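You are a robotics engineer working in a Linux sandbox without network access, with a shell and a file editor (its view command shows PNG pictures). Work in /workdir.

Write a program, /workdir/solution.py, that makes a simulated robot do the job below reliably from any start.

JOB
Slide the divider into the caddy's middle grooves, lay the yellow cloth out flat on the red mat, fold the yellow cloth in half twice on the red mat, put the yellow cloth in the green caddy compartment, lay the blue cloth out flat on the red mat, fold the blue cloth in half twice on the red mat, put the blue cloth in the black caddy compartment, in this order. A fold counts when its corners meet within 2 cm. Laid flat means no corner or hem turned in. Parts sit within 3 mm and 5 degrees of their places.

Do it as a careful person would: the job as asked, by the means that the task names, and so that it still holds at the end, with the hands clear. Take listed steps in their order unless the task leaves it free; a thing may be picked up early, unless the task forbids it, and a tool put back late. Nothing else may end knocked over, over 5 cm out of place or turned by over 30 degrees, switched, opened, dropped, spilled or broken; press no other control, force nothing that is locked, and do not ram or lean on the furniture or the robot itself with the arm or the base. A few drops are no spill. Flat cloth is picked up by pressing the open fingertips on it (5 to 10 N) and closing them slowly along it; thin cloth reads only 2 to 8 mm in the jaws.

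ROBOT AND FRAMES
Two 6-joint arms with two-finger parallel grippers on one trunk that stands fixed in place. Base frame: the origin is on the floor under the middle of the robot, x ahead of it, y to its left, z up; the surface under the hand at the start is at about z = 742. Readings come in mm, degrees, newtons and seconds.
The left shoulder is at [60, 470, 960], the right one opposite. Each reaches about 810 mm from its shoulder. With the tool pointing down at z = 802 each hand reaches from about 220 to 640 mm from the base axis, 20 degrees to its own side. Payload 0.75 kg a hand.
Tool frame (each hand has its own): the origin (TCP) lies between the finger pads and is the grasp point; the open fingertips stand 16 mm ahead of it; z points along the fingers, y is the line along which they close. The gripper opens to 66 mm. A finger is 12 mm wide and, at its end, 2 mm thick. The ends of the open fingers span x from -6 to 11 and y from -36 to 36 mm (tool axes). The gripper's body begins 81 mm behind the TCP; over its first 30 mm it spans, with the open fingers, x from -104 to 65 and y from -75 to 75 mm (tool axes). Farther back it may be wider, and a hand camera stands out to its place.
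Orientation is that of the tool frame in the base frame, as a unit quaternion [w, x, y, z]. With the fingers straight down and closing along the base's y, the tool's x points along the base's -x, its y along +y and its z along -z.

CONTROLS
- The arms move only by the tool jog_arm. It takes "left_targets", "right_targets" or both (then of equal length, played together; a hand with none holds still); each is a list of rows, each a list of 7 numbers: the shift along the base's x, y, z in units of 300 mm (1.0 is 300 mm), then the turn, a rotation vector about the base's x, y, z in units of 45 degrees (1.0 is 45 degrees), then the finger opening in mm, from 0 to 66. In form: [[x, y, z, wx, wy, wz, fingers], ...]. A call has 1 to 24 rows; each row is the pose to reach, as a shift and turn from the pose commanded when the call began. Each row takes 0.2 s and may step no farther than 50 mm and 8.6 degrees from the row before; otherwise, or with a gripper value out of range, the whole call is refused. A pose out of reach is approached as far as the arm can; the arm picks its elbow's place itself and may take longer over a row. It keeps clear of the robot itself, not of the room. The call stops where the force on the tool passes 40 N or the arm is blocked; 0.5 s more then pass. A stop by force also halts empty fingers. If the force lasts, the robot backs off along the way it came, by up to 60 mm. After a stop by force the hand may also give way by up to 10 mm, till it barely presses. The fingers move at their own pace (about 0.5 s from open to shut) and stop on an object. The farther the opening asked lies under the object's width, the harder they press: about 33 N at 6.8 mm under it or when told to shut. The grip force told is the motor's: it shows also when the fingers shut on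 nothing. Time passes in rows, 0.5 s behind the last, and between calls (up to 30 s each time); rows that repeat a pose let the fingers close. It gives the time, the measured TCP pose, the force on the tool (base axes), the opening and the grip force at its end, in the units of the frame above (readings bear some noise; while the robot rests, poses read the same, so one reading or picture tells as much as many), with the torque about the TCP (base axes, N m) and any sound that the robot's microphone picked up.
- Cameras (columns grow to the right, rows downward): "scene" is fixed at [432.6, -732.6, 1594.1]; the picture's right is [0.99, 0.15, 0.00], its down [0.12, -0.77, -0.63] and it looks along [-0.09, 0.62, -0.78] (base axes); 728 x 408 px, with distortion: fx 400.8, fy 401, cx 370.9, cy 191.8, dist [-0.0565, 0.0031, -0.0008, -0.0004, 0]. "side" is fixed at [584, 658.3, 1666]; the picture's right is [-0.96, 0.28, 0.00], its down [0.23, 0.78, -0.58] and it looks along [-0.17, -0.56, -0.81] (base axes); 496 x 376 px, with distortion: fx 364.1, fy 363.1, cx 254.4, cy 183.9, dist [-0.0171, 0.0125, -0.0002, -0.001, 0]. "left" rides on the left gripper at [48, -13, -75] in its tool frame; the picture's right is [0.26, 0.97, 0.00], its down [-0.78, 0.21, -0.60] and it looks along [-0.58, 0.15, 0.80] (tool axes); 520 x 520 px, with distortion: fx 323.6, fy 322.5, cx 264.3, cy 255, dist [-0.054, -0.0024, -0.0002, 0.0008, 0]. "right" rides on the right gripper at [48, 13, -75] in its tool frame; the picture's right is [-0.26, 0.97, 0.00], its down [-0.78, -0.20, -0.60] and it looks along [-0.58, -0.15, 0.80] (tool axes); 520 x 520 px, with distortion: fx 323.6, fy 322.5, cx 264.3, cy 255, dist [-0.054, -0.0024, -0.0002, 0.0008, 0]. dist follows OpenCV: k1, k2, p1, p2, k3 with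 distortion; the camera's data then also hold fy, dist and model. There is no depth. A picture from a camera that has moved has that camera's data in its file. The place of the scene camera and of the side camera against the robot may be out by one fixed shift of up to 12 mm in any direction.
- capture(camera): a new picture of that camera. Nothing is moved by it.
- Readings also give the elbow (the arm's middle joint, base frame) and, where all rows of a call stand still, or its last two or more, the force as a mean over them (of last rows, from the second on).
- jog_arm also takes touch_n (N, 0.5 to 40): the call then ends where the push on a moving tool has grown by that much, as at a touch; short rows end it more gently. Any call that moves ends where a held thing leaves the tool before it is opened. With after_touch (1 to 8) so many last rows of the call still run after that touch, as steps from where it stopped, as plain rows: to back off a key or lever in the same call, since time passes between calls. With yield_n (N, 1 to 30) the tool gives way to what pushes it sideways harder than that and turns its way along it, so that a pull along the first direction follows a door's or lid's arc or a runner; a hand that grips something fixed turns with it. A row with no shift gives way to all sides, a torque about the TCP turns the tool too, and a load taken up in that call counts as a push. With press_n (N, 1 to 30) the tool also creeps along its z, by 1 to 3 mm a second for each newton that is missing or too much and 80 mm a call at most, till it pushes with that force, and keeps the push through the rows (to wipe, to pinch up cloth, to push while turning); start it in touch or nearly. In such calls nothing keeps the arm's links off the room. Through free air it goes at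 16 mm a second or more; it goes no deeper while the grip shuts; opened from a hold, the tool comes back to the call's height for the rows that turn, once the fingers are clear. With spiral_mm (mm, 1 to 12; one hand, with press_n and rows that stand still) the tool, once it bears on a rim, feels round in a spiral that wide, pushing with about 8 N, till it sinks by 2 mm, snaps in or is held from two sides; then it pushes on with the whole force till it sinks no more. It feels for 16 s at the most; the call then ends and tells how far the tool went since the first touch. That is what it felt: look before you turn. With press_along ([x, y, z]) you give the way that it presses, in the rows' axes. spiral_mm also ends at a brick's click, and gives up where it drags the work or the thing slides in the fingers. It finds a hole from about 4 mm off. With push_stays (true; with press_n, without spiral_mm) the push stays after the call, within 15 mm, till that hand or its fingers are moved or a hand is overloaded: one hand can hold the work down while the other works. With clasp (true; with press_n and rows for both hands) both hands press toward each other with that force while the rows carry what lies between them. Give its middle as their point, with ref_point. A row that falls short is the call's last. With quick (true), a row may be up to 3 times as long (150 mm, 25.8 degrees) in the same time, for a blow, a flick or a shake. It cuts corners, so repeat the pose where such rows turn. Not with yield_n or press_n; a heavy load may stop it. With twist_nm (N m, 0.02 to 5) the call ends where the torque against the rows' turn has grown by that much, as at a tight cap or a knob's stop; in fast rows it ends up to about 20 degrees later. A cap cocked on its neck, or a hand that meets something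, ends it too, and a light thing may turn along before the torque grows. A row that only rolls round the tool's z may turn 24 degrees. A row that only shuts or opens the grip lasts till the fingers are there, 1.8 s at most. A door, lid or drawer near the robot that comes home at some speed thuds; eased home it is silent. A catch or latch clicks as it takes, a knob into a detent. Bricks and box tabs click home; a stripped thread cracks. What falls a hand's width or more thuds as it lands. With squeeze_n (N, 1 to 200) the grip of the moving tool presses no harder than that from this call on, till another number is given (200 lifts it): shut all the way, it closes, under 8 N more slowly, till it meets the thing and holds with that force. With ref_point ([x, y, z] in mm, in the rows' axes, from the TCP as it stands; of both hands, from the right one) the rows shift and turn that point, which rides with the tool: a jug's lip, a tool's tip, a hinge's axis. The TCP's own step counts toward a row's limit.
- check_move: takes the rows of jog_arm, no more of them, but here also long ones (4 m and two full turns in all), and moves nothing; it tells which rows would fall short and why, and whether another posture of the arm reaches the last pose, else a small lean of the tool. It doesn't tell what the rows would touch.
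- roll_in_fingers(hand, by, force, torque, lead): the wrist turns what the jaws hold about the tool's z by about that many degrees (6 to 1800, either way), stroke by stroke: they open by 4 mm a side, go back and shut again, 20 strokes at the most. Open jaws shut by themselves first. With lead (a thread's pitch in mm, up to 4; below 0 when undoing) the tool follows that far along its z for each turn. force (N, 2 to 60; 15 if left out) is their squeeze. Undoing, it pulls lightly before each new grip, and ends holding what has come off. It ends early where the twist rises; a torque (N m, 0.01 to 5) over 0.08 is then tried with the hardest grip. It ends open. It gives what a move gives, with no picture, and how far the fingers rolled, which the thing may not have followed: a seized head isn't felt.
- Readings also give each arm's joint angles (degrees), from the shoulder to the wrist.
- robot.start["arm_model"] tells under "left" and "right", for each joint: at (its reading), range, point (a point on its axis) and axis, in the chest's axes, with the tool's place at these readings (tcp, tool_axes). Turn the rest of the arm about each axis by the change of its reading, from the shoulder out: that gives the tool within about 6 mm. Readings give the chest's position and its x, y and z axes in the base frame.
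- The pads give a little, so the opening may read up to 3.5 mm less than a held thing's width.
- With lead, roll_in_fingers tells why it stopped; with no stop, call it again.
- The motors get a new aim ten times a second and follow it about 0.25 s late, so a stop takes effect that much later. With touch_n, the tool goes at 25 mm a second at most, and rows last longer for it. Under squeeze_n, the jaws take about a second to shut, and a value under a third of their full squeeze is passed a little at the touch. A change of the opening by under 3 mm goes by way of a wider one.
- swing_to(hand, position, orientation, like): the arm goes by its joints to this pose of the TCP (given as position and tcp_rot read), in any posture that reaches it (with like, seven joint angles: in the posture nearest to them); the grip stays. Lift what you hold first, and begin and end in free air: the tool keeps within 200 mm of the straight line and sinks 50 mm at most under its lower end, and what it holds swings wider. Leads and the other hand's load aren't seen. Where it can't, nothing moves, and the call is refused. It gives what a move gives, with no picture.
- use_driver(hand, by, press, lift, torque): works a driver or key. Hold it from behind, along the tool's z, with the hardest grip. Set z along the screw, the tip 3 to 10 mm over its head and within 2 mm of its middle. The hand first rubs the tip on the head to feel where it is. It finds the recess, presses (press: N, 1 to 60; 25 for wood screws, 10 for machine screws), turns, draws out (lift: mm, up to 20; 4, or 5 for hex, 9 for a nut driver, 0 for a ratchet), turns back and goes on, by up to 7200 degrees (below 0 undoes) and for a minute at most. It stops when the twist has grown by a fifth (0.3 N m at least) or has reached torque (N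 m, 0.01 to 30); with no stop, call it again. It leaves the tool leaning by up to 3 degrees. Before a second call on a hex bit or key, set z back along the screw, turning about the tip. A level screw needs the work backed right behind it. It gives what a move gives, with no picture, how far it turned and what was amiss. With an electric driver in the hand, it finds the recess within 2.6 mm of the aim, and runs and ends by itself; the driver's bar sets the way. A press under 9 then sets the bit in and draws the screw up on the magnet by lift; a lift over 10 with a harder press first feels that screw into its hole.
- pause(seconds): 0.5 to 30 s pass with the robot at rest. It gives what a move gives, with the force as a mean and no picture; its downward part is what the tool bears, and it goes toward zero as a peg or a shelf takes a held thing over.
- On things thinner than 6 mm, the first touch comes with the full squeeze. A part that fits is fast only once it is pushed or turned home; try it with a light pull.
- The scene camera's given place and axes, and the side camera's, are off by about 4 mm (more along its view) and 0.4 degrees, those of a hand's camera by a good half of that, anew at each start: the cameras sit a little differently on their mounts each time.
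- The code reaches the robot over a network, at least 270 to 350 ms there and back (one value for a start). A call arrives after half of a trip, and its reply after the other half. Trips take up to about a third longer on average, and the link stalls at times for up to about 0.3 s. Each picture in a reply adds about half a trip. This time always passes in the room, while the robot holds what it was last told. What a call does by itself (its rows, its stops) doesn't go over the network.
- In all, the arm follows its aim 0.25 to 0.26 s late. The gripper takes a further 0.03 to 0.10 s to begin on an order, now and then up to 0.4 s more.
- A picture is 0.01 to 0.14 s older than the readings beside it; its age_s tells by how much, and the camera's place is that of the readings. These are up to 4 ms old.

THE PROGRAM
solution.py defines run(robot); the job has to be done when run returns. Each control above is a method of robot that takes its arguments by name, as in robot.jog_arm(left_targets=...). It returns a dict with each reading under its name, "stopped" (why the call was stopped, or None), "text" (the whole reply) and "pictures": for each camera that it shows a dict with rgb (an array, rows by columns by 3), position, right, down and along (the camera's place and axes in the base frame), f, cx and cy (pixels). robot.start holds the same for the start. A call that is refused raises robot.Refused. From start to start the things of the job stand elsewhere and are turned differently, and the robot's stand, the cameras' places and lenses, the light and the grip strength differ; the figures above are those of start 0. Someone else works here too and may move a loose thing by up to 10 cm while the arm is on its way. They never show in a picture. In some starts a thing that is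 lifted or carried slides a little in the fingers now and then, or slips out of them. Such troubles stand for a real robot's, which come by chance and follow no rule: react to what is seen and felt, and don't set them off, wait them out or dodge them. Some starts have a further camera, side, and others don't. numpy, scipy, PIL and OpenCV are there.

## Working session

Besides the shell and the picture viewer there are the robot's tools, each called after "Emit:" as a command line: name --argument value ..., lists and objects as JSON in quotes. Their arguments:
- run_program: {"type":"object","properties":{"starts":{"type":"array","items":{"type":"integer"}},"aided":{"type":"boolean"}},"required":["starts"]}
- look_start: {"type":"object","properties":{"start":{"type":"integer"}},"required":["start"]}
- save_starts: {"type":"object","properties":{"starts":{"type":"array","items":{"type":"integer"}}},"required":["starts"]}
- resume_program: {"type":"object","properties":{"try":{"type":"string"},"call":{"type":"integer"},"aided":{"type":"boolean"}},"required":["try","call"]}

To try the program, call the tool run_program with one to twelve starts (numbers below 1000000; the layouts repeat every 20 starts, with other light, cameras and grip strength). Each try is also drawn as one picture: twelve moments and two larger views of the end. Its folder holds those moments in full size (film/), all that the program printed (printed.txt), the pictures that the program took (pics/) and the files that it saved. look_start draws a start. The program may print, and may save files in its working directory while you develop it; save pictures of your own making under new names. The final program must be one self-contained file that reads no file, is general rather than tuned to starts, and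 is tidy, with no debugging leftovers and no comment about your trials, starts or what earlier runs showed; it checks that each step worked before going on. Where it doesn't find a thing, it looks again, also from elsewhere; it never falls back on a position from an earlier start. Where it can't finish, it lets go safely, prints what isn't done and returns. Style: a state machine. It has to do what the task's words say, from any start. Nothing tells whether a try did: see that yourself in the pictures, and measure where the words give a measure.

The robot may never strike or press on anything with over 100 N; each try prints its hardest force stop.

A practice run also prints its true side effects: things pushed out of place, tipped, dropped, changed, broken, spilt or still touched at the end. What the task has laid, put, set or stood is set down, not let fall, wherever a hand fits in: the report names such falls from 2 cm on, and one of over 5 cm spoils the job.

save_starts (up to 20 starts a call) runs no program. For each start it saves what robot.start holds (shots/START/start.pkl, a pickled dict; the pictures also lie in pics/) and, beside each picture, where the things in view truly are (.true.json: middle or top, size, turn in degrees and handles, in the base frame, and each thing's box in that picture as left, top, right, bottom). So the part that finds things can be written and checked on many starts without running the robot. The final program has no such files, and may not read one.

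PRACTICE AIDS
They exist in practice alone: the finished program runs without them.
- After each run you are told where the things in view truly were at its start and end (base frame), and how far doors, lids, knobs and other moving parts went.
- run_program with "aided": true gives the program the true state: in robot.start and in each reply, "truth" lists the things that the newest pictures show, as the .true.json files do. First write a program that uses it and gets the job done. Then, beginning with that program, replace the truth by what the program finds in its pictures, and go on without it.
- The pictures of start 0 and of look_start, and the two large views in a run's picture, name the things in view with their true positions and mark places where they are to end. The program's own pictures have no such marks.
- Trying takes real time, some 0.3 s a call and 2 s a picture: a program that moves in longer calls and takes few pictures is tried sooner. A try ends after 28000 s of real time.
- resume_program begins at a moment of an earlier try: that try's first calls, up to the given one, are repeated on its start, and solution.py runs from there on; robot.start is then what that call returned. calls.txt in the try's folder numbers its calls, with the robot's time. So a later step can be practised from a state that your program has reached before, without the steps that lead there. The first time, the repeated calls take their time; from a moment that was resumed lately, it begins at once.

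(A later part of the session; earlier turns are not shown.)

View /workdir/pics/o.png

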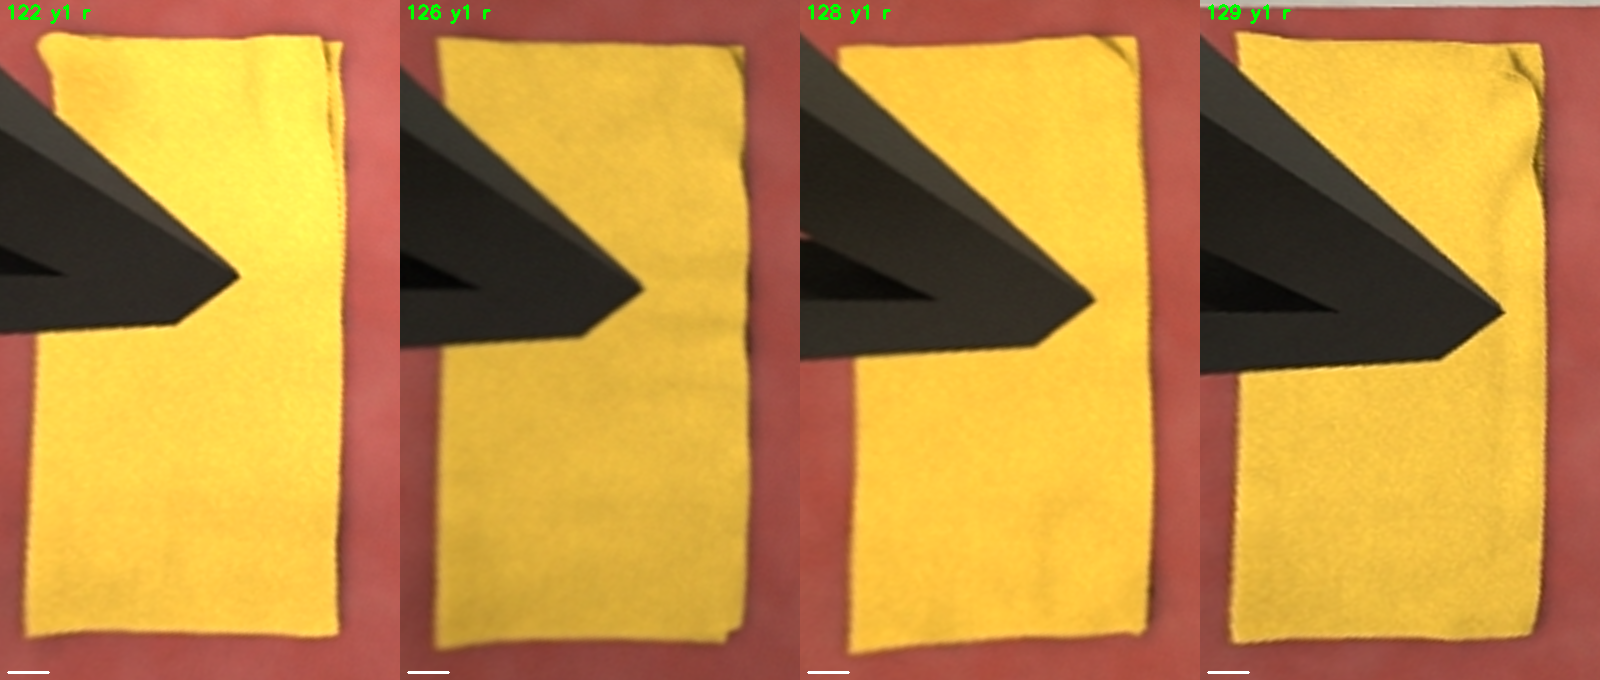

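```bash
cd /workdir; ls; ls src dev; wc -l src/*; cat src/f_cloth_job.py
```

```text
__pycache__
dev
pics
runs
shots
solution.py
src
start0
dev:
an1.py
an2.py
an3.py
an4.py
an5.py
an6.py
an7.py
base0.py
build.sh
cal.pkl
charts.py
charts2.py
cloth1.py
cloth2.py
common.py
corner_zoom.py
dv1.py
dv2.py
dv3.py
dv4.py
dv5.py
e1.py
e10.py
e11.py
e12.py
e13.py
e14.py
e15.py
e16.py
e2.py
e3.py
e4.py
e5.py
e6.py
e7.py
e8.py
e9.py
ears.py
fake.py
fake_states.py
finger_left.npy
finger_right.npy
flat.py
flow.py
fm.py
fold1.py
fr1.py
hook.py
lib.py
lock
nb.py
pin1.py
pin2.py
show.py
src_v1
src_v2
src_v3
t1.py
t2.py
t3.py
t4.py
t5.py
t6.py
t7.py
t8.py
tails.py
tools.py
watch.py
zoom.py

src:
a_geometry.py
b_view.py
c_arm.py
d1_cloth_sight.py
d2_wood_sight.py
e1_handling.py
e2_machine.py
e3_divider_job.py
f_cloth_job.py
g_job.py
   83 src/a_geometry.py
  221 src/b_view.py
  325 src/c_arm.py
  160 src/d1_cloth_sight.py
  135 src/d2_wood_sight.py
  193 src/e1_handling.py
   20 src/e2_machine.py
  186 src/e3_divider_job.py
  432 src/f_cloth_job.py
   59 src/g_job.py
 1814 total


# ---------------------------------------------------------------- the work on one cloth

PINCH_TRIES = ((0.3, 7), (1.3, 10), (-1.0, 10))


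def lookout(rig, mat, hand, x=10, y=205, z=1025, yaw=127):
    """A pose high on the hand's own side of the mat, its camera looking inward."""
    side = SIDE[hand]
    return rig.arms[hand].leaning(at(mat.world([x, y * side]), z), mat.yaw - yaw * side, grip=OPEN)


class ClothJob(Machine):
    FIRST = "inspect"
    LIMITS = dict(inspect=70, search=5, fetch=5, take_any=16, draw_out=40, take_tail=44, take_neighbour=24, smooth=18,
                  unroll=16, pull=16, rub=8, fold_once=8, check_once=8, fold_twice=7, check_twice=10, stow=6, check_stowed=4)

    def __init__(self, rig, mat, caddy, colour, side):
        self.rig, self.mat, self.caddy, self.colour, self.side = rig, mat, caddy, colour, side
        self.views, self.chart = [], None
        self.missed = []
        self.holder, self.last, self.smoothed, self.slid = None, None, 0, 0
        self.cornered, self.drawn, self.rubbed, self.halved = False, 0, False, None
        self.lane = mat.origin[1] / 2

    @property
    def compartment(self):
        return self.caddy.world([self.side * Caddy.COMPARTMENT, 0])

    # -- looking

    def see(self, poses, fixed=False):
        for hand in poses:
            self.rig.untangle(hand)
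        self.rig.move(poses)
        self.views = [self.rig.look(hand, self.mat) for hand in poses]
        self.views += [self.rig.look(camera) for camera in self.rig.fixed if fixed]
        self.chart = Chart(self.mat, self.colour, self.views)
        return self.chart.area > 3000

    def see_mat(self):
        return self.see({hand: lookout(self.rig, self.mat, hand) for hand in HANDS})

    def see_packet(self):
        place = Frame(0.25 * self.halved.middles[0] + 0.75 * self.halved.middles[2], self.mat.yaw)
        return self.see({hand: lookout(self.rig, place, hand, 0, 150, 930, 90) for hand in HANDS})

    def is_on_mat(self):
        return (np.abs(self.mat.local(self.chart.outline()[0])) < MAT_HALF + 3).all()

    def is_flat(self):
        quad = Quad(self.chart)
        return (self.is_on_mat() and quad.free > 0.85 and quad.sides.min() > CLOTH - 11
                and self.chart.area > 0.965 * CLOTH ** 2 and quad.missing.max() < 9 and quad.ragged < 9)

    def best_corner(self, hand, cost):
        def total(corner):
            return corner.doubt + cost(corner) + 1.5 * sum(length(corner.tip - tip) < 25 for tip in self.missed)

        corners = [corner for corner in self.chart.corners()
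                   if corner_pinch(self.rig, hand, corner, corner.inward, OPEN, 0) is not None]
        return min(corners, key=total, default=None)

    def near_corners(self):
        """The two ends of the hem nearest to the robot, if the cloth lies mostly open."""
        if self.chart.area < 0.68 * CLOTH ** 2:
            return None
        corners = self.chart.corners()
        ends = {hand: min(corners, key=lambda corner: length(corner.tip - spot) + 4 * corner.doubt)
                for hand, spot in zip(HANDS, Quad(self.chart).corners)}
        return ends if 215 < length(ends["left"].tip - ends["right"].tip) < CLOTH + 20 else None

    # -- taking hold

    def take(self, corners, closings, opening, turn_by, depth):
        """Pinch corners, aiming again from just above them. Gives whether all are held."""
        rig, hands = self.rig, list(corners)

        def aim(hand, attempt):
            corner = corners[hand]
            closing = closings[hand] if attempt < 2 else left_of(closings[hand]) + closings[hand]
            pose = corner_pinch(rig, hand, corner, closing, opening, turn_by, depth + 5 * attempt)
            if pose and length(pose.lean) > 8:
                return corner_pinch(rig, hand, corner, closing, opening, turn_by, depth + 5 * attempt + 4) or pose
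            return pose

        for attempt, (tilt, press) in enumerate(PINCH_TRIES):
            aims = {hand: aim(hand, attempt) for hand in corners}
            if None in aims.values() or rig.move({hand: viewing(pose) for hand, pose in aims.items()}):
                break
            closer = Chart(self.mat, self.colour, self.views + [rig.look(hand, self.mat) for hand in corners])
            if closer.area < 3000 or not attempt and closer.has_left(self.chart):
                return False
            seen = closer.corners()
            for hand, corner in corners.items():
                again = min(seen, key=lambda other: length(other.tip - corner.tip) + 4 * other.doubt, default=corner)
                corners[hand] = again if length(again.tip - corner.tip) < (40 if attempt else 25) else corner
            aims = {hand: aim(hand, attempt) or pose for hand, pose in aims.items()}
            if pinch(rig, {hand: tilted(pose, toward(rig.arms[hand].radial(pose.tip)), tilt)
                           for hand, pose in aims.items()}, press=press):
                self.missed = []
                return True
            corners = {hand: corner for hand, corner in corners.items() if not rig.holds(hand)}
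            unpinch(rig, dict.fromkeys(corners, np.zeros(2)), opening)
        self.missed += [corner.tip for corner in corners.values()]
        let_go(rig, [hand for hand in hands if rig.holds(hand)], opening)
        return False

    def take_along_hem(self, hand, corner, opening, turn_by, depth):
        longer = max(corner.runs, key=lambda end: length(end - corner.tip))
        return self.take({hand: corner}, {hand: unit(longer - corner.tip)}, opening, turn_by, depth)

    def start_again(self):
        let_go(self.rig, [hand for hand in HANDS if self.rig.arms[hand].grip == 0], OPEN)
        return "inspect"

    def held_gap(self):
        return length(self.rig.pose("left").tip - self.rig.pose("right").tip)

    # -- states

    def inspect(self):
        if not (self.see_mat() and self.is_on_mat()):
            self.views += [self.rig.look(camera) for camera in self.rig.fixed]
            rough = Chart(self.mat, self.colour, self.views)
            x, y = self.mat.local(rough.middle) if rough.area > 3000 else (30, 320)
            self.chart = rough
            if y > 150:
                self.see({"left": lookout(self.rig, self.mat, "left", x - 20, y + 60, 1025, 90)}, fixed=True)
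            if self.chart.area < 3000:
                return "search"
        quad = Quad(self.chart)
        last, self.last = self.last, None
        if self.is_flat():
            return "fold_once"
        if self.near_corners() is None:
            return "take_any"
        if last == "smooth":
            return "unroll"
        if last == "unroll" and self.chart.area > 0.88 * CLOTH ** 2:
            return "pull"
        if last == "pull" and self.chart.area > 0.96 * CLOTH ** 2 and quad.missing.max() > 9 and not self.rubbed:
            return "rub"
        if last in ("pull", "rub") and self.chart.area > 0.93 * CLOTH ** 2 and self.slid < 2:
            return "unroll"
        return "smooth" if self.smoothed < 3 and quad.sides[0] > CLOTH - 60 else "take_any"

    def search(self):
        """Look for the cloth farther off, on both sides."""
        rig = self.rig
        x, y = 90 * toward(135 * self.visits["search"]) + [0, 340]
        if self.see({"left": lookout(rig, self.mat, "left", x, y, 1060, 70)}, fixed=True):
            return "fetch"
        caddy, self.views = see_caddy(rig, self.mat, self.caddy, self.visits["search"] - 1)
        self.caddy = caddy or self.caddy
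        self.chart = Chart(self.caddy, self.colour, self.views, Caddy.FLOOR + 3)
        return "fetch" if self.chart.area > 3000 else "inspect"

    def fetch(self):
        """Pinch the cloth wherever there is room for the fingers, and bring it to the middle of the mat."""
        rig, chart = self.rig, self.chart
        spots = chart.mat.world(np.argwhere(chart.mask) + chart.LOW)
        local = np.abs(self.caddy.local(spots))
        room = np.minimum(np.abs((Caddy.HALF - local).min(axis=1)), np.where(local[:, 1] < 140, local[:, 0], 99))
        depth = ndimage.distance_transform_edt(chart.mask)[chart.mask]
        spot = spots[np.argmax(np.minimum(depth, 45) - 3 * np.maximum(45 - room, 0) - spots[:, 0] / 50)]
        hand = "left" if self.mat.local(spot)[1] > 0 else "right"
        pose = pinch_at(rig, hand, spot, toward(rig.arms[hand].radial(spot) + 90), PINCH + 8, z=Caddy.FLOOR + 4)
        if pose and not rig.move({hand: pose.but(by=120 * UP)}) and pinch(rig, {hand: pose}, press=9):
            far, near = self.mat.world([20, -SIDE[hand] * 20]), self.mat.world([-60, SIDE[hand] * 70])
            rig.move({hand: [Pose(at(xy, z), pose.yaw, grip=0) for xy, z in
                             ((spot, 1080), (far, 1080), (far, 950), (near, 790))]}, step=36)
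        return self.start_again()

    def take_any(self):
        """Take the corner that looks most like a single layer."""
        self.holder = "left" if self.mat.local(self.chart.middle)[1] > 30 else "right"
        corner = self.best_corner(self.holder, lambda c: -min(length(end - c.tip) for end in c.runs) / 80)
        if corner is None:
            return "fetch"
        self.smoothed, self.drawn, self.cornered = 0, 0, False
        taken = self.take_along_hem(self.holder, corner, OPEN, wrap(-70 * SIDE[self.holder] - heading(corner.inward)), 14)
        return "draw_out" if taken else "inspect"

    def trail(self):
        """Where the holding hand begins and ends when it draws the cloth out."""
        side, y = SIDE[self.holder], 0.6 * self.mat.origin[1]
        return np.array([265, y - side * 170]), np.array([620, y + side * 130])

    def draw_out(self):
        """Let the cloth hang from one hand and draw it over the mat, so that a corner trails behind."""
        rig, hand, (start, end) = self.rig, self.holder, self.trail()
        now, radial = rig.pose(hand), rig.arms[hand].radial((start + end) / 2)
        yaw = radial + wrap(now.yaw - radial + 65 * (self.drawn > 0), 280)
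        here = now.tip[:2]
        way = [Pose(at(here, 980), now.yaw, grip=0), Pose(at((here + start) / 2, 1215), yaw, grip=0),
               Pose(at(start, 1215), yaw, grip=0)]
        fall = [Pose(at(start + share * (end - start), z), yaw, grip=0) for share, z in ((0.1, 1160), (0.75, 985), (1, 850))]
        self.drawn += 1
        if rig.move({hand: way}, rest=3) or rig.move({hand: fall}, step=32) or not rig.holds(hand):
            return self.start_again()
        return "take_tail"

    def take_tail(self):
        """Take the trailing corner if it lies flat. Held by two opposite corners, the cloth is laid as a triangle."""
        rig, hand, anchor = self.rig, OTHER[self.holder], self.rig.pose(self.holder).tip[:2]
        start, end = self.trail()
        pose = rig.arms[hand].aiming(at(0.62 * start + 0.38 * end, MAT_Z), -SIDE[hand] * 130, 8, 350)
        if not self.see({hand: pose}, fixed=True):
            return self.start_again()
        farthest = np.linalg.norm(self.chart.outline()[0] - anchor, axis=1).max()

        def cost(corner):
            hem = min(length(run - corner.tip) for run in corner.runs)
            return (farthest - length(corner.tip - anchor)) / 15 + max(70 - hem, 0) / 30

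        corner = self.best_corner(hand, cost)
        self.note = corner and (round(corner.doubt, 1), round(cost(corner), 1), round(farthest))
        if corner is None or corner.doubt + cost(corner) > 1.2 + 0.35 * self.drawn or len(self.missed) > 1:
            self.missed = []
            return "draw_out" if self.drawn < 7 else self.start_again()
        nearer = min(corner.edges, key=lambda edge: edge[0])
        if not self.take({hand: corner}, {hand: nearer}, PINCH, -SIDE[hand] * 100, 14):
            return "take_tail"
        opposite = self.cornered or farthest > 350
        if opposite and not lay(rig, np.array([282, self.mat.origin[1] + 20]), 90, self.held_gap() + 10, 205, 320):
            return self.start_again()
        let_go(rig, [self.holder], OPEN)
        self.holder, self.cornered, self.drawn = hand, True, 0
        return "take_neighbour" if opposite else "draw_out"

    def take_neighbour(self):
        """Take the trailing tip, which is a corner next to the held one, and lay the cloth open."""
        hand, anchor = OTHER[self.holder], self.rig.pose(self.holder).tip[:2]
        if not self.see({hand: lookout(self.rig, self.mat, hand, 30, 130, 1010, 110)}, fixed=True):
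            return self.start_again()

        def outer_hem(corner):
            return max(corner.runs, key=lambda end: unit(end - corner.tip) @ unit(corner.tip - anchor)) - corner.tip

        def cost(corner):
            fits = corner.tip[0] - anchor[0] > 150 and 200 < length(corner.tip - anchor) < CLOTH + 10
            return (length(outer_hem(corner)) < 90) * 0.7 + (not fits) * 9 - (corner.tip[0] - anchor[0] - 200) / 100

        corner = self.best_corner(hand, cost)
        if corner is None or corner.doubt + cost(corner) > 2.7 or len(self.missed) > 2:
            self.missed = []
            return "draw_out"
        turn_by = wrap(90 - heading(SIDE[hand] * (corner.tip - anchor)))
        if not (self.take({hand: corner}, {hand: unit(outer_hem(corner))}, PINCH, turn_by, 14)
                if length(outer_hem(corner)) >= 90 else self.take_along_hem(hand, corner, PINCH, turn_by, 14)):
            return "take_neighbour"
        span = np.clip(self.held_gap(), CLOTH - 2 * PINCH + 20, CLOTH - 24)
        lay(self.rig, np.array([598, self.lane]), 90, span, 255, -345)
        self.last = "open"
        return self.start_again()

    def smooth(self):
        """Lift the cloth by its near hem and draw it flat."""
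        corners = self.near_corners()
        hem = corners["left"].tip - corners["right"].tip
        self.smoothed += 1
        if not self.take(corners, dict.fromkeys(HANDS, left_of(unit(hem))), PINCH, wrap(90 - heading(hem)), 12):
            return "inspect"
        if not lay(self.rig, np.array([284, self.lane]), 90, self.held_gap() + 6, 240, 330):
            return self.start_again()
        let_go(self.rig, HANDS, PINCH + 12)
        self.last, self.slid, self.rubbed = "smooth", 0, False
        return "inspect"

    def shortfall(self):
        """By how much the cloth is shorter than it should be from its near hem to its far one."""
        quad = Quad(self.chart)
        lines = np.linspace(quad.corners[0], quad.corners[1], 31)[1:-1]
        steps = np.arange(-40, 360)[:, None] * unit(quad.middles[2] - quad.middles[0])
        return CLOTH - min(self.chart.covers(start + steps).sum() for start in lines[1:-1])

    def slide_by_side(self, side, distance):
        """Slide the cloth by two of its corners, outward over the side between them."""
        shape = Folded(self.chart)
        outward = -shape.inwards[side]
        along = left_of(outward)
        ends = [(shape.tips[side] + 22 * along - 15 * outward, distance * outward - 8 * along),
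                (shape.tips[(side + 1) % 4] - 22 * along - 15 * outward, distance * outward + 8 * along)]
        ends.sort(key=lambda end: -end[0][1])
        sweep(self.rig, *({hand: end[k] for hand, end in zip(HANDS, ends)} for k in (0, 1)))

    def unroll(self):
        """Slide the cloth away from its tucked hem, which clings to the mat and rolls out."""
        room = 640 - self.chart.outline()[0][:, 0].max()
        self.slide_by_side(2, max(min(2 * self.shortfall() + 10, room), 20))
        self.last, self.slid = "unroll", self.slid + 1
        return "inspect"

    def pull(self):
        """Slide the cloth back, which draws the last wrinkles out."""
        reaches = self.chart.outline()[0][:, 0]
        wanted = max(2 * self.shortfall() + 10, reaches.max() - self.mat.origin[0] - MAT_HALF[0] + 30)
        self.slide_by_side(0, max(min(wanted, reaches.min() - 265), 20))
        self.last = "pull"
        return "inspect"

    def rub(self):
        """Press on a turned-in corner and slide it inward, so that its tip stays behind on the mat."""
        quad = Quad(self.chart)
        worst = quad.missing.argmax()
        inward = unit(self.chart.middle - quad.corners[worst])
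        spot = quad.corners[worst] + (quad.missing[worst] + 8) * inward
        hand = "left" if spot[1] > 0 else "right"
        sweep(self.rig, {hand: spot}, {hand: 42 * inward}, {hand: -(42 + V['rub']) * inward})
        self.last, self.rubbed = "rub", True
        return "inspect"

    def pinch_both(self, poses, shift=None):
        """Come down with both hands and pinch, shifting meanwhile if it is at an edge. Gives whether both hold."""
        rig = self.rig
        high = {hand: pose.but(by=at((0, SIDE[hand] * max(0, 130 - SIDE[hand] * pose.tip[1])), 150))
                for hand, pose in poses.items()}
        if rig.move({hand: [high[hand], pose.but(by=100 * UP)] for hand, pose in poses.items()}):
            return False
        if Chart(self.mat, self.colour, [rig.look(hand, self.mat) for hand in poses]).has_left(self.chart):
            return False
        for tilt, press in PINCH_TRIES:
            empty = {hand: pose for hand, pose in poses.items() if not rig.holds(hand)}
            if shift is None:
                empty = {hand: tilted(pose, toward(rig.arms[hand].radial(pose.tip)), tilt) for hand, pose in empty.items()}
            if pinch(rig, empty, None if shift is None else dict.fromkeys(empty, shift), press):
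                return True
            unpinch(rig, {hand: np.zeros(2) if shift is None else -0.9 * shift for hand in poses if not rig.holds(hand)}, PINCH)
        return False

    def fold_once(self):
        """Lift the cloth by the ends of its middle line, and lay the hanging halves down together."""
        right, left = Quad(self.chart).middles[1::2]
        inward = 12 * unit(left - right)
        poses = crease_pinches(self.rig, left - inward, right + inward, PINCH)
        if not (poses and self.pinch_both(poses) and lay(self.rig, np.array([430, 80]), 0, self.held_gap() + 18, 124, 185, 20)):
            return self.start_again()
        let_go(self.rig, HANDS, 22, MAT_Z + 11, (0, 14))
        return "check_once"

    def check_once(self):
        if not self.see_mat():
            return "inspect"
        self.halved = Quad(self.chart)
        return "fold_twice" if self.halved.sides[::2].max() < 164 and self.halved.sides[1::2].min() > 275 else "inspect"

    def fold_twice(self):
        """Take both layers at the two near corners, and turn that half over onto the far one."""
        rig, quad, bite = self.rig, self.halved, V['bite']
        way, opening = unit(quad.middles[2] - quad.middles[0]), bite + 13
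        inset = (13 if V['two'] else 28) * left_of(way)
        firsts = crease_pinches(rig, *(quad.corners[:2] + [-inset, inset] + (bite - opening / 2) * way), opening)
        lasts = {hand: rig.arms[hand].leaning(at(corner - side * (inset + 5 * unit(inset)) - V['short'] * way, MAT_Z + 10),
                                              heading(way) + 90 * side, least=17, grip=0)
                 for (hand, side), corner in zip(SIDE.items(), quad.corners[:1:-1])}
        if firsts is None or None in lasts.values():
            return "inspect"
        if not V['two']:
            del firsts['left'], lasts['left']
        if not self.pinch_both({hand: tilted(pose, -way, 3.5) for hand, pose in firsts.items()}, way * (opening / 2 + 4)):
            return self.start_again()
        arcs = {}
        for hand, last in lasts.items():
            now = rig.pose(hand)
            radius = length(last.tip - now.tip) / 2
            arcs[hand] = [now.blend(last.but(yaw=now.yaw + wrap(last.yaw - now.yaw)), (1 - toward(angle)[0]) / 2)
                          .but(by=V['arc'] * radius * toward(angle)[1] * UP) for angle in range(30, 170, 20)]
        if rig.move(arcs, step=20) or not touch_down(rig, lasts):
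            return self.start_again()
        self.before_release()
        opened = {hand: rig.pose(hand).but(grip=22) for hand in lasts}
        rig.move({hand: [pose, pose, pose.but(by=at(30 * way, V['rise'])), pose.but(by=at(30 * way + SIDE[hand] * 40 * left_of(way), 70))]
                  for hand, pose in opened.items()}, step=15)
        return "check_twice"

    def before_release(self):
        pass

    def overhangs(self):
        """How far the two free corners of the upper half lie beyond those of the lower one, and outside them."""
        quad, points = self.halved, self.chart.outline()[0]
        way = unit(quad.middles[2] - quad.middles[0])
        axes = [np.array([way, side * left_of(way)]) for side in (1, -1)]
        offsets = [(points - corner) @ axis.T for corner, axis in zip(quad.corners[:1:-1], axes)]
        return np.array([offset[np.argmax(offset @ [1, 0.35])] for offset in offsets])

    def check_twice(self):
        if not self.see_packet():
            return "inspect"
        self.note = self.overhangs().round().tolist()
        return "stow" if Folded(self.chart).sides.max() < 178 and self.chart.area < 27000 else "inspect"

    def stow(self):
        """Lift the packet by the middle of its four hems, and lay it into the compartment."""
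        rig, shape = self.rig, Folded(self.chart)
        rig.move({"left": lookout(rig, self.mat, "left")})
        self.caddy = see_caddy(rig, self.mat, self.caddy)[0] or self.caddy
        edge, inward, way = shape.middles[1], shape.inwards[1], toward(-90 + wrap(self.caddy.yaw, 180))
        turn_by = wrap(heading(way) - heading(-inward))
        pose = edge_pinch(rig, "right", edge, inward, 36, 7, turn_by)
        if pose is None or rig.move({"right": viewing(pose)}):
            return "inspect"
        if Chart(self.mat, self.colour, [rig.look("right", self.mat)]).has_left(self.chart):
            return "check_twice"
        if not pinch(rig, {"right": pose}, {"right": inward * (pose.grip / 2 + 4)}):
            let_go(rig, ["right"], PINCH)
            return "check_twice"
        now = rig.pose("right")

        def station(along, height, tilt=0):
            tip = at(self.compartment + along * way, Caddy.FLOOR + height)
            return Pose(tip, now.yaw + turn_by, -tilt * way, 0).with_tip_at(tip)

        rig.move({"right": [now.but(by=at(inward * 25, 90), lean=(0, 0)), now.but(by=at(inward * 50, 190), lean=(0, 0)),
                            station(-120, 190)]}, step=34, rest=2)
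        if rig.holds("right"):
            rig.move({"right": [station(-120, 145), station(-65, 122), station(0, 60, 10), station(40, 24, 20),
                                station(56, 14, 20)]}, step=22)
        let_go(rig, ["right"], 26, Caddy.FLOOR + 12 if rig.holds("right") else np.inf, 8 * way)
        return "check_stowed"

    def check_stowed(self):
        rig = self.rig
        rig.move({"right": rig.pose("right").but(by=60 * UP, grip=OPEN)})
        rig.move({"right": rig.arms["right"].aiming(at(self.compartment - [0, 25], Caddy.FLOOR), 90, -2, 380)})
        self.views = [rig.look("right")]
        self.chart = Chart(self.caddy, self.colour, self.views, Caddy.FLOOR + 4)
        if self.chart.area < 3000:
            return "inspect"
        return "done" if Folded(self.chart).sides.max() < 175 and self.chart.area > 17000 else "fetch"
```

```bash
cd /workdir; cat src/e1_handling.py src/e2_machine.py src/g_job.py; cat dev/hook.py dev/e16.py dev/build.sh
```

```text
# ---------------------------------------------------------------- pinching and laying cloth

CLOTH = 296.0
PINCH = 48.0


def pinch_at(rig, hand, xy, closing, opening, turn_by=0.0, z=MAT_Z):
    """The pose for a pinch there that leaves the wrist room to turn by so much, or None."""
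    arm = rig.arms[hand]
    liked = arm.radial(xy) - np.clip(turn_by / 2, -70, 70)
    off = wrap(heading(closing) + 90 - liked, 180)
    for yaw in (liked + off, liked + off - math.copysign(180, off)):
        pose = arm.leaning(at(xy, z + 1), yaw, level=True, grip=opening)
        if pose and arm.within_turn(xy, yaw) == yaw and (
                not rig.holds(OTHER[hand]) or rig.clearance({hand: pose}) > 5):
            return pose
    return None


def tilted(pose, way, degrees):
    """The pose with the fingertip on that side lower than the other."""
    closing = unit(pose.matrix[:2, 1])
    return pose.but(lean=pose.lean - degrees * closing * np.sign(closing @ way)).with_tip_at(pose.tip)


def edge_pinch(rig, hand, edge, inward, bite, tilt, turn_by=0.0):
    """A pinch with one fingertip on the mat, which takes all the layers at an edge, or None."""
    opening = bite + 13
    pose = pinch_at(rig, hand, edge + inward * (bite - opening / 2), inward, opening, turn_by)
    return pose and tilted(pose, -inward, tilt)


def corner_pinch(rig, hand, corner, closing, opening, turn_by, depth=12.0):
    """A pinch so deep inside a corner, along a hem or the diagonal, as near to a direction as the arm can do it."""
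    angle = math.radians(np.clip(corner.angle, 20, 170))
    choices = [(corner.tip + corner.inward * depth * min(1 / math.sin(angle / 2), 2.0), corner.inward)]
    for k, hem in enumerate(corner.edges):
        inside = left_of(hem) * (1 - 2 * k)
        choices.append((corner.tip + depth * inside + hem * (depth + np.clip(depth / math.tan(angle), 0, 18)), hem))
    poses = (pinch_at(rig, hand, outer + way * opening / 2, way, opening, turn_by)
             for outer, way in sorted(choices, key=lambda choice: -abs(choice[1] @ closing)))
    return next((pose for pose in poses if pose is not None), None)


def viewing(pose):
    """The pose drawn back so that its camera sees the place of the pinch."""
    return pose.but(by=pose.matrix @ [25, 0, -115])


def inward_lean(gap):
    """How far the fingertips of two hands lean toward each other to keep the grippers apart."""
    return float(np.clip((164 - gap) / 4, 0, 25))


def crease_pinches(rig, left_spot, right_spot, opening):
    """Pinches across a line at two of its points, or None."""
    poses = {}
    lean = inward_lean(length(left_spot - right_spot))
    for hand, spot, other in (("left", left_spot, right_spot), ("right", right_spot, left_spot)):
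        arm, inward = rig.arms[hand], unit(other - spot)
        tip = at(spot, MAT_Z + 1)
        pose = Pose(tip, heading(inward) + (180 if lean else 0), lean * inward, opening).with_tip_at(tip)
        extra = arm.least_lean(arm.read_of(pose), inward, 38 - lean)
        if extra is None:
            return None
        total = lean + extra + min(extra, 2)
        poses[hand] = pose.but(lean=total * inward).with_tip_at(tip + at(inward, 0.3) * min(total, 5))
    return poses


def touch_down(rig, poses):
    """Set the fingertips on the cloth, making up for the arm's lag on the last stretch."""
    if rig.move({hand: pose.but(by=22 * UP) for hand, pose in poses.items()}, step=36):
        return False
    misses = {hand: (pose.tip - rig.pose(hand).tip) * [1, 1, 0] for hand, pose in poses.items()}
    if max(map(length, misses.values())) > 16:
        return False
    for share in (0.7, 0.3, 0):
        if rig.move({hand: pose.but(by=UP + share * misses[hand]) for hand, pose in poses.items()}, step=12):
            return False
        poses = {hand: pose for hand, pose in poses.items() if rig.pose(hand).tip[2] > pose.tip[2] + 7}
        if not poses:
            break
    return True


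def pressed_lag(rig, hand, shift):
    """By how much pressing fingertips stay behind in a shift: only the turn of the whole arm lags."""
    sideways = toward(rig.arms[hand].radial(rig.pose(hand).position) + 90)
    return 14 * sideways * np.clip(sideways @ shift / 6, -1, 1)


def sweep(rig, spots, *legs):
    """Press the fingertips on the cloth and slide them, by one shift after the other."""
    poses = {}
    for hand, spot in spots.items():
        stops = np.cumsum([spot] + [shifts[hand] for shifts in legs], axis=0)
        outermost = max(stops, key=lambda xy: length(xy - rig.arms[hand].shoulder[:2]))
        pose = rig.arms[hand].leaning(at(outermost, MAT_Z + 1), -SIDE[hand] * 60, grip=3.0)
        if pose is None:
            return
        poses[hand] = pose.with_tip_at(at(spot, MAT_Z + 1))
    if rig.move({hand: pose.but(by=70 * UP) for hand, pose in poses.items()}) or not touch_down(rig, poses):
        return
    for shifts in legs:
        count = math.ceil(max(map(length, shifts.values())) / 9)
        rows = {}
        for hand, shift in shifts.items():
            lag = pressed_lag(rig, hand, shift)
            rows[hand] = [rig.read(hand)] * 3 + [rig.read(hand).but(by=at(shift * k / count + lag * min(k / 2, 1), 0))
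                                                 for k in range(1, count + 1)]
        rig.jog(rows, press_n=4, press_along=[0, 0, -1])
    rig.move({hand: rig.pose(hand).but(by=70 * UP) for hand in poses})


V = dict(bite=33, arc=0.6, rise=10, two=True, rub=0, short=22)


def pinch(rig, poses, shifts=None, press=7):
    """Press the open fingertips on the cloth and close them, shifting meanwhile. Gives whether all hold it."""
    if not touch_down(rig, poses):
        return False
    rows = {}
    for hand, pose in poses.items():
        shift = (shifts or {}).get(hand, np.zeros(2))
        lag = pressed_lag(rig, hand, shift)
        rows[hand] = [rig.read(hand).but(grip=pose.grip * (1 - share), by=at(share * shift + min(3 * share, 1) * lag, 0))
                      for share in np.r_[np.zeros(6), np.arange(1, 7) / 6, 1, 1]]
    rig.jog(rows, press_n=press, press_along=[0, 0, -1], squeeze_n=40)
    for _ in range(2):
        if any(rig.opening(hand) > 7 for hand in poses):
            rig.jog({hand: [rig.read(hand)] * 2 for hand in poses}, press_n=7, press_along=[0, 0, -1])
    slack = [hand for hand in poses if rig.squeeze(hand) < 15 and rig.opening(hand) > 0.6]
    if slack:
        rig.jog({hand: [rig.read(hand).but(grip=grip) for grip in (rig.opening(hand) + 1.5, 0, 0)] for hand in slack})
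    return all(map(rig.holds, poses))


def unpinch(rig, shifts, opening):
    """Open the fingers while they press and slide, which draws the pinched ridge flat, and lift them."""
    shares = (0, 0, 0.2, 0.4, 0.6, 0.8, 1, 1)
    rig.jog({hand: [rig.read(hand).but(grip=opening * share, by=at(shift * share, 0)) for share in shares]
             for hand, shift in shifts.items()}, press_n=6, press_along=[0, 0, -1])
    rig.move({hand: rig.pose(hand).but(by=50 * UP) for hand in shifts})


def lay(rig, end, chord, span, hang, travel, tilt=0.0):
    """Let the cloth hang between both hands, and lay it down by drawing it along to an end.

    The line from the right hand to the left turns to the heading chord. A travel above zero goes
    to the left of that line. The hem lands on a gentle slope, so that it trails. Gives whether
    both hands still hold.
    """
    now = {hand: rig.pose(hand) for hand in HANDS}
    line = (now["left"].tip - now["right"].tip)[:2]
    middle = now["right"].tip[:2] + line / 2
    turn_by = wrap(chord - heading(line))
    path = travel * toward(chord + 90)
    start = end - path

    def pose(hand, spot, height, turned, gap, tilted):
        arm, across = rig.arms[hand], SIDE[hand] * toward(heading(line) + turned * turn_by)
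        tip = at(spot + across * gap / 2, MAT_Z + height)
        yaw = arm.within_turn(tip, now[hand].yaw + turned * turn_by)
        back = tilted * tilt * (SIDE[hand] * path[1] > 0) * unit(path)
        return Pose(tip, yaw, -inward_lean(gap) * across - back, 0).with_tip_at(tip)

    rise = [(middle, 100, 0.1, min(length(line), span) - 6, 0), ((middle + start) / 2, hang + 60, 0.7, span - 8, 0),
            (start, hang + 35, 1, span - 6, 0)]
    landed = 1 - (hang - 50) / abs(travel)
    fall = [(start + share * path, height, 1, span - 4, share) for share, height in ((landed, hang - 40), (1, 11))]
    for stations, step, rest in ((rise, 40, 2), (fall, 20 + hang / 18, 0)):
        stopped = rig.move({hand: [pose(hand, *station) for station in stations] for hand in HANDS}, step, rest)
        if stopped or not all(map(rig.holds, HANDS)):
            return False
    return True


def let_go(rig, hands, opening, z=MAT_Z + 4, away=(0.0, 0.0), outward=0.0):
    """Bring the fingertips down to a height, open them, and draw them out of the cloth."""
    ways = {}
    for hand in hands:
        now = rig.pose(hand)
        upright = now.but(lean=(0, 0)) if now.tip[2] > z + 60 else now
        down = upright.with_tip_at(at(now.tip, min(z, now.tip[2])))
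        aside = at(np.add(away, (0, SIDE[hand] * outward)), 0)
        ways[hand] = [down, down.but(grip=opening), down.but(grip=opening),
                      down.but(grip=opening, by=aside - (20 - outward / 2) * down.matrix[:, 2]),
                      down.but(grip=opening, by=aside + 30 * UP - 45 * down.matrix[:, 2])]
    if ways:
        rig.move(ways, step=36)


# ---------------------------------------------------------------- state machines

class Machine:
    """States are methods that give the name of the next state; each may be entered only so often."""

    FIRST = None
    LIMITS = {}

    def work(self):
        """Gives whether the machine came to its goal."""
        self.visits = dict.fromkeys(self.LIMITS, 0)
        state = self.FIRST
        while state != "done":
            self.visits[state] += 1
            if self.visits[state] > self.LIMITS[state]:
                return False
            state = getattr(self, state)()
        return True


# ---------------------------------------------------------------- the whole job

class Job(Machine):
    FIRST = "find_mat"
    LIMITS = dict(find_mat=5, set_divider=1, stow_yellow=1, stow_blue=1, give_up=0)
    STEPS = dict(set_divider="sliding the divider into the caddy's middle grooves",
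                 stow_yellow="laying out, folding and stowing the yellow cloth",
                 stow_blue="laying out, folding and stowing the blue cloth")

    def __init__(self, rig):
        self.rig = rig
        self.mat = self.caddy = self.green_side = None
        self.to_do = dict(self.STEPS)

    def after(self, state, worked):
        if not worked:
            return "give_up"
        del self.to_do[state]
        return next(iter(self.to_do), "done")

    def find_mat(self):
        rig, attempt = self.rig, self.visits["find_mat"] - 1
        if attempt:
            rig.move({hand: Pose([380 - 20 * attempt, side * 330, 1060], -side * (45 + 15 * attempt))
                      for hand, side in SIDE.items()})
        mats = [find_mat(rig.picture(camera)) for camera in (HANDS if attempt > 1 else rig.fixed)]
        mats = [mat for mat in mats if mat]
        if not mats:
            return "find_mat"
        self.mat = Frame(np.mean([mat.origin for mat in mats], axis=0), np.mean([mat.yaw for mat in mats]))
        rig.calibrate(self.mat)
        return "set_divider"

    def set_divider(self):
        job = DividerJob(self.rig, self.mat)
        worked = job.work()
        self.caddy, self.green_side = job.caddy, job.green_side
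        return self.after("set_divider", worked)

    def stow_yellow(self):
        return self.after("stow_yellow", ClothJob(self.rig, self.mat, self.caddy, "yellow", self.green_side).work())

    def stow_blue(self):
        return self.after("stow_blue", ClothJob(self.rig, self.mat, self.caddy, "blue", -self.green_side).work())


def run(robot):
    rig = Rig(robot)
    job = Job(rig)
    try:
        job.work()
    except robot.Refused as refusal:
        print("A move was refused:", refusal)
    let_go(rig, [hand for hand in HANDS if rig.arms[hand].grip == 0], OPEN)
    for hand in HANDS:
        rig.park(hand)
    print("Not done: " + "; ".join(job.to_do.values()) if job.to_do else "The job is done.")


# ---- development hooks
import pickle, time, traceback, os, json, glob, sys
np.set_printoptions(suppress=True, precision=1, linewidth=170)
STATE = ['start']
def stack_tag():
    names = []; f = sys._getframe(1)
    while f:
        names.append(f.f_code.co_name); f = f.f_back
    skip = {'stack_tag', 'call', 'jog', 'move', 'look', 'picture', '_logged_look', '_logged_jog', '_logged_move', 'wrapped', 'work', 'run', 'experiment', '<module>', '<listcomp>', '<dictcomp>', 'snap', 'see_mat', 'take_along_hem', 'lay_by_near_hem', 'slide_by_side', '_run'}
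    names = names[:names.index('work')] if 'work' in names else names[:6]
    names = [n for n in names if n not in skip][::-1]
    return STATE[0] + ' ' + '.'.join(names[1:])
class Logged:
    def __init__(s, robot):
        s._r = robot; s.start = robot.start; s.Refused = robot.Refused; s.log = []; s.n = 0; s.t0 = time.time(); s.last = robot.start; s.tag = ''
    def __getattr__(s, name):
        f = getattr(s._r, name)
        def call(**kw):
            t = time.time()
            rep = f(**kw); s.n += 1; tag = stack_tag() + s.tag
            if name == 'capture':
                s.log.append(('cap', kw['camera'], dict(rep, reading=s.last, tag=tag, n=s.n)))
            else:
                if 'clock' in rep: s.last = rep
                s.log.append((name, kw, dict(rep, tag=tag, n=s.n, real=time.time() - t)))
            return rep
        return call
def say(*more):
    with open('trace.txt', 'a') as f: print(*more, file=f)
_jog = Rig.jog
def _logged_jog(rig, rows, **k):
    before = rig.reading['clock']; out = _jog(rig, rows, **k); r = rig.reading
    say('#%d %s t=%.1f n%d' % (rig.robot.n, stack_tag(), r['clock'], len(list(rows.values())[0])), (r['stopped'] or '')[:80], 'REACH' if 'out of reach' in r['text'] else '',
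        *['| %s tip%s aim%s yaw%.0f lean%s F%s o%.1f g%.0f' % (h[0], rig.pose(h).tip, rig.arms[h].true_of(rows[h][-1]).tip, rig.pose(h).yaw, rig.pose(h).lean.round(), np.array(r[h + '_contact_force']).round(), r[h + '_opening'], r[h + '_gripper_force']) for h in rows])
    return out
Rig.jog = _logged_jog
_move0 = Rig.move
def _logged_move(rig, *a, **k):
    out = _move0(rig, *a, **k)
    if out: say('   MOVE', stack_tag(), out[:200])
    return out
Rig.move = _logged_move
_look = Rig.look
def _logged_look(self, camera, *a, **k):
    v = _look(self, camera, *a, **k)
    p = self.robot.log[-1][2]['pictures'][camera]
    p['raw'] = {k: p[k] for k in ('position', 'right', 'down', 'along')}
    p['position'] = v.position; p['right'], p['down'], p['along'] = v.axes; p['cast'] = v.cast
    return v
Rig.look = _logged_look
def snap(rig, cams, tag):
    rig.robot.tag = ' ' + tag
    for c in cams: rig.look(c)
    rig.robot.tag = ''
def start_number(robot):
    return int(os.getcwd().split('start')[-1].split('_')[0])
def checkpoint(rig, name, **extra):
    pickle.dump(dict(arms={h: a.__dict__ for h, a in rig.arms.items()}, fixed=rig.fixed, casts=rig.casts, n=rig.robot.n, **extra), open('cp_%s.pkl' % name, 'wb'))
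def wrap_states(cls):
    for name in [n for n in cls.LIMITS if hasattr(cls, n)]:
        def make(name, f):
            def wrapped(self):
                STATE[0] = '%s:%s%d' % (getattr(self, 'colour', 'd')[0], name, self.visits[name])
                if self.rig.reading['clock'] > globals().get('CLOCK', 1e9) + (100 if re.search('fold|check|stow', name) else 0):
                    say('== CLOCK'); self.visits[name] = 999; return name
                out = f(self); more = ''
                if name in ('inspect', 'check_once', 'check_twice', 'check_stowed') and self.chart is not None and self.chart.area > 3000:
                    q = Quad(self.chart)
                    more = '%dk %s m%.0f r%.0f' % (self.chart.area // 1000, q.sides.round().astype(int), q.missing.max(), q.ragged)
                    if name != 'inspect':
                        fo = Folded(self.chart); more = '%.1fk %s b%s' % (self.chart.area / 1000, fo.sides.round().astype(int), np.round(fo.bulges).astype(int))
                    say('   corners', q.corners.round().tolist(), 'free %.2f' % q.free)
                say('==', STATE[0], '->', out, 't=%.0f real=%.0f' % (self.rig.reading['clock'], time.time() - self.rig.robot.t0), more, self.__dict__.pop('note', ''))
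                return out
            return wrapped
        setattr(cls, name, make(name, getattr(cls, name)))
for _c in Machine.__subclasses__(): wrap_states(_c)
_cal = Rig.calibrate
def _logged_cal(rig, mat):
    _cal(rig, mat); say('calibrated', mat.origin, rig.arms['left'].errors, rig.arms['right'].errors, rig.fixed); checkpoint(rig, 'start', mat=mat.__dict__)
Rig.calibrate = _logged_cal
_run = globals().get('run')
def run(robot):
    robot = Logged(robot)
    try:
        (globals().get('experiment') or _run)(robot)
    except Exception:
        traceback.print_exc(file=open('trace.txt', 'a')); print(traceback.format_exc()[-600:])
    finally:
        pickle.dump(robot.log, open('log.pkl', 'wb'))
def before_release(self):
    snap(self.rig, ['right', 'left'] if V['two'] else ['right'], 'held')
ClothJob.before_release = before_release
def close_ups(self):
    rig, q = self.rig, self.halved
    rig.move({h: rig.arms[h].aiming(at(c - [25, 0], 748), -SIDE[h] * 80, 48, 215) for h, c in zip(HANDS, q.corners[:1:-1])}); snap(rig, HANDS, 'closeup')
_check = ClothJob.check_twice
def check_twice(self):
    out = _check(self)
    if self.chart.area > 3000: close_ups(self)
    return out
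ClothJob.check_twice = check_twice
_stowed = ClothJob.check_stowed
def check_stowed(self):
    out = _stowed(self); rig = self.rig
    rig.move({'right': rig.arms['right'].aiming(at(self.compartment + [30, -30], 750), 30, 15, 240)}); snap(rig, ['right'], 'closeup')
    return 'done' if out == 'fetch' else out
ClothJob.check_stowed = check_stowed
_once = ClothJob.fold_once
COUNT = [0]
def fold_once(self):
    k = K + 5 * COUNT[0]; COUNT[0] += 1
    V.update(two=k % 4 != 3, bite=[32, 39][k % 2 if k % 4 != 3 else k // 4 % 2], arc=[0.55, 0.8][k // 2 % 2], rise=[8, 25][k // 4 % 2]); self.note = dict(V)
    return _once(self)
ClothJob.fold_once = fold_once
_pinch = pinch
def pinch(rig, poses, shifts=None, press=7):
    out = _pinch(rig, poses, shifts, press)
    say('PINCH', STATE[0], out, [(h, rig.opening(h), rig.squeeze(h)) for h in poses])
    if shifts: snap(rig, list(poses), 'shut')
    return out
_move = Rig.move
def wrapped(rig, ways, step=44.0, rest=0, **k):
    out = _move(rig, ways, step, rest, **k)
    if rest and any(s in STATE[0] for s in ('draw_out2', 'stow')): snap(rig, list(rig.fixed), 'hang')
    return out
Rig.move = wrapped
def experiment(robot):
    global CLOCK, K; CLOCK = 600; K = start_number(robot) % 12
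    V['rub'] = [0, 25][K % 2]
    _run(robot)
#!/bin/bash
# build.sh [experiment.py ...]: concatenates src (and the hooks with an experiment) into solution.py
cd /workdir
if [ -n "$1" ]; then cat src/*.py dev/hook.py "$@" > solution.py; else cat src/*.py > solution.py; fi
python3 -m py_compile solution.py && date
```

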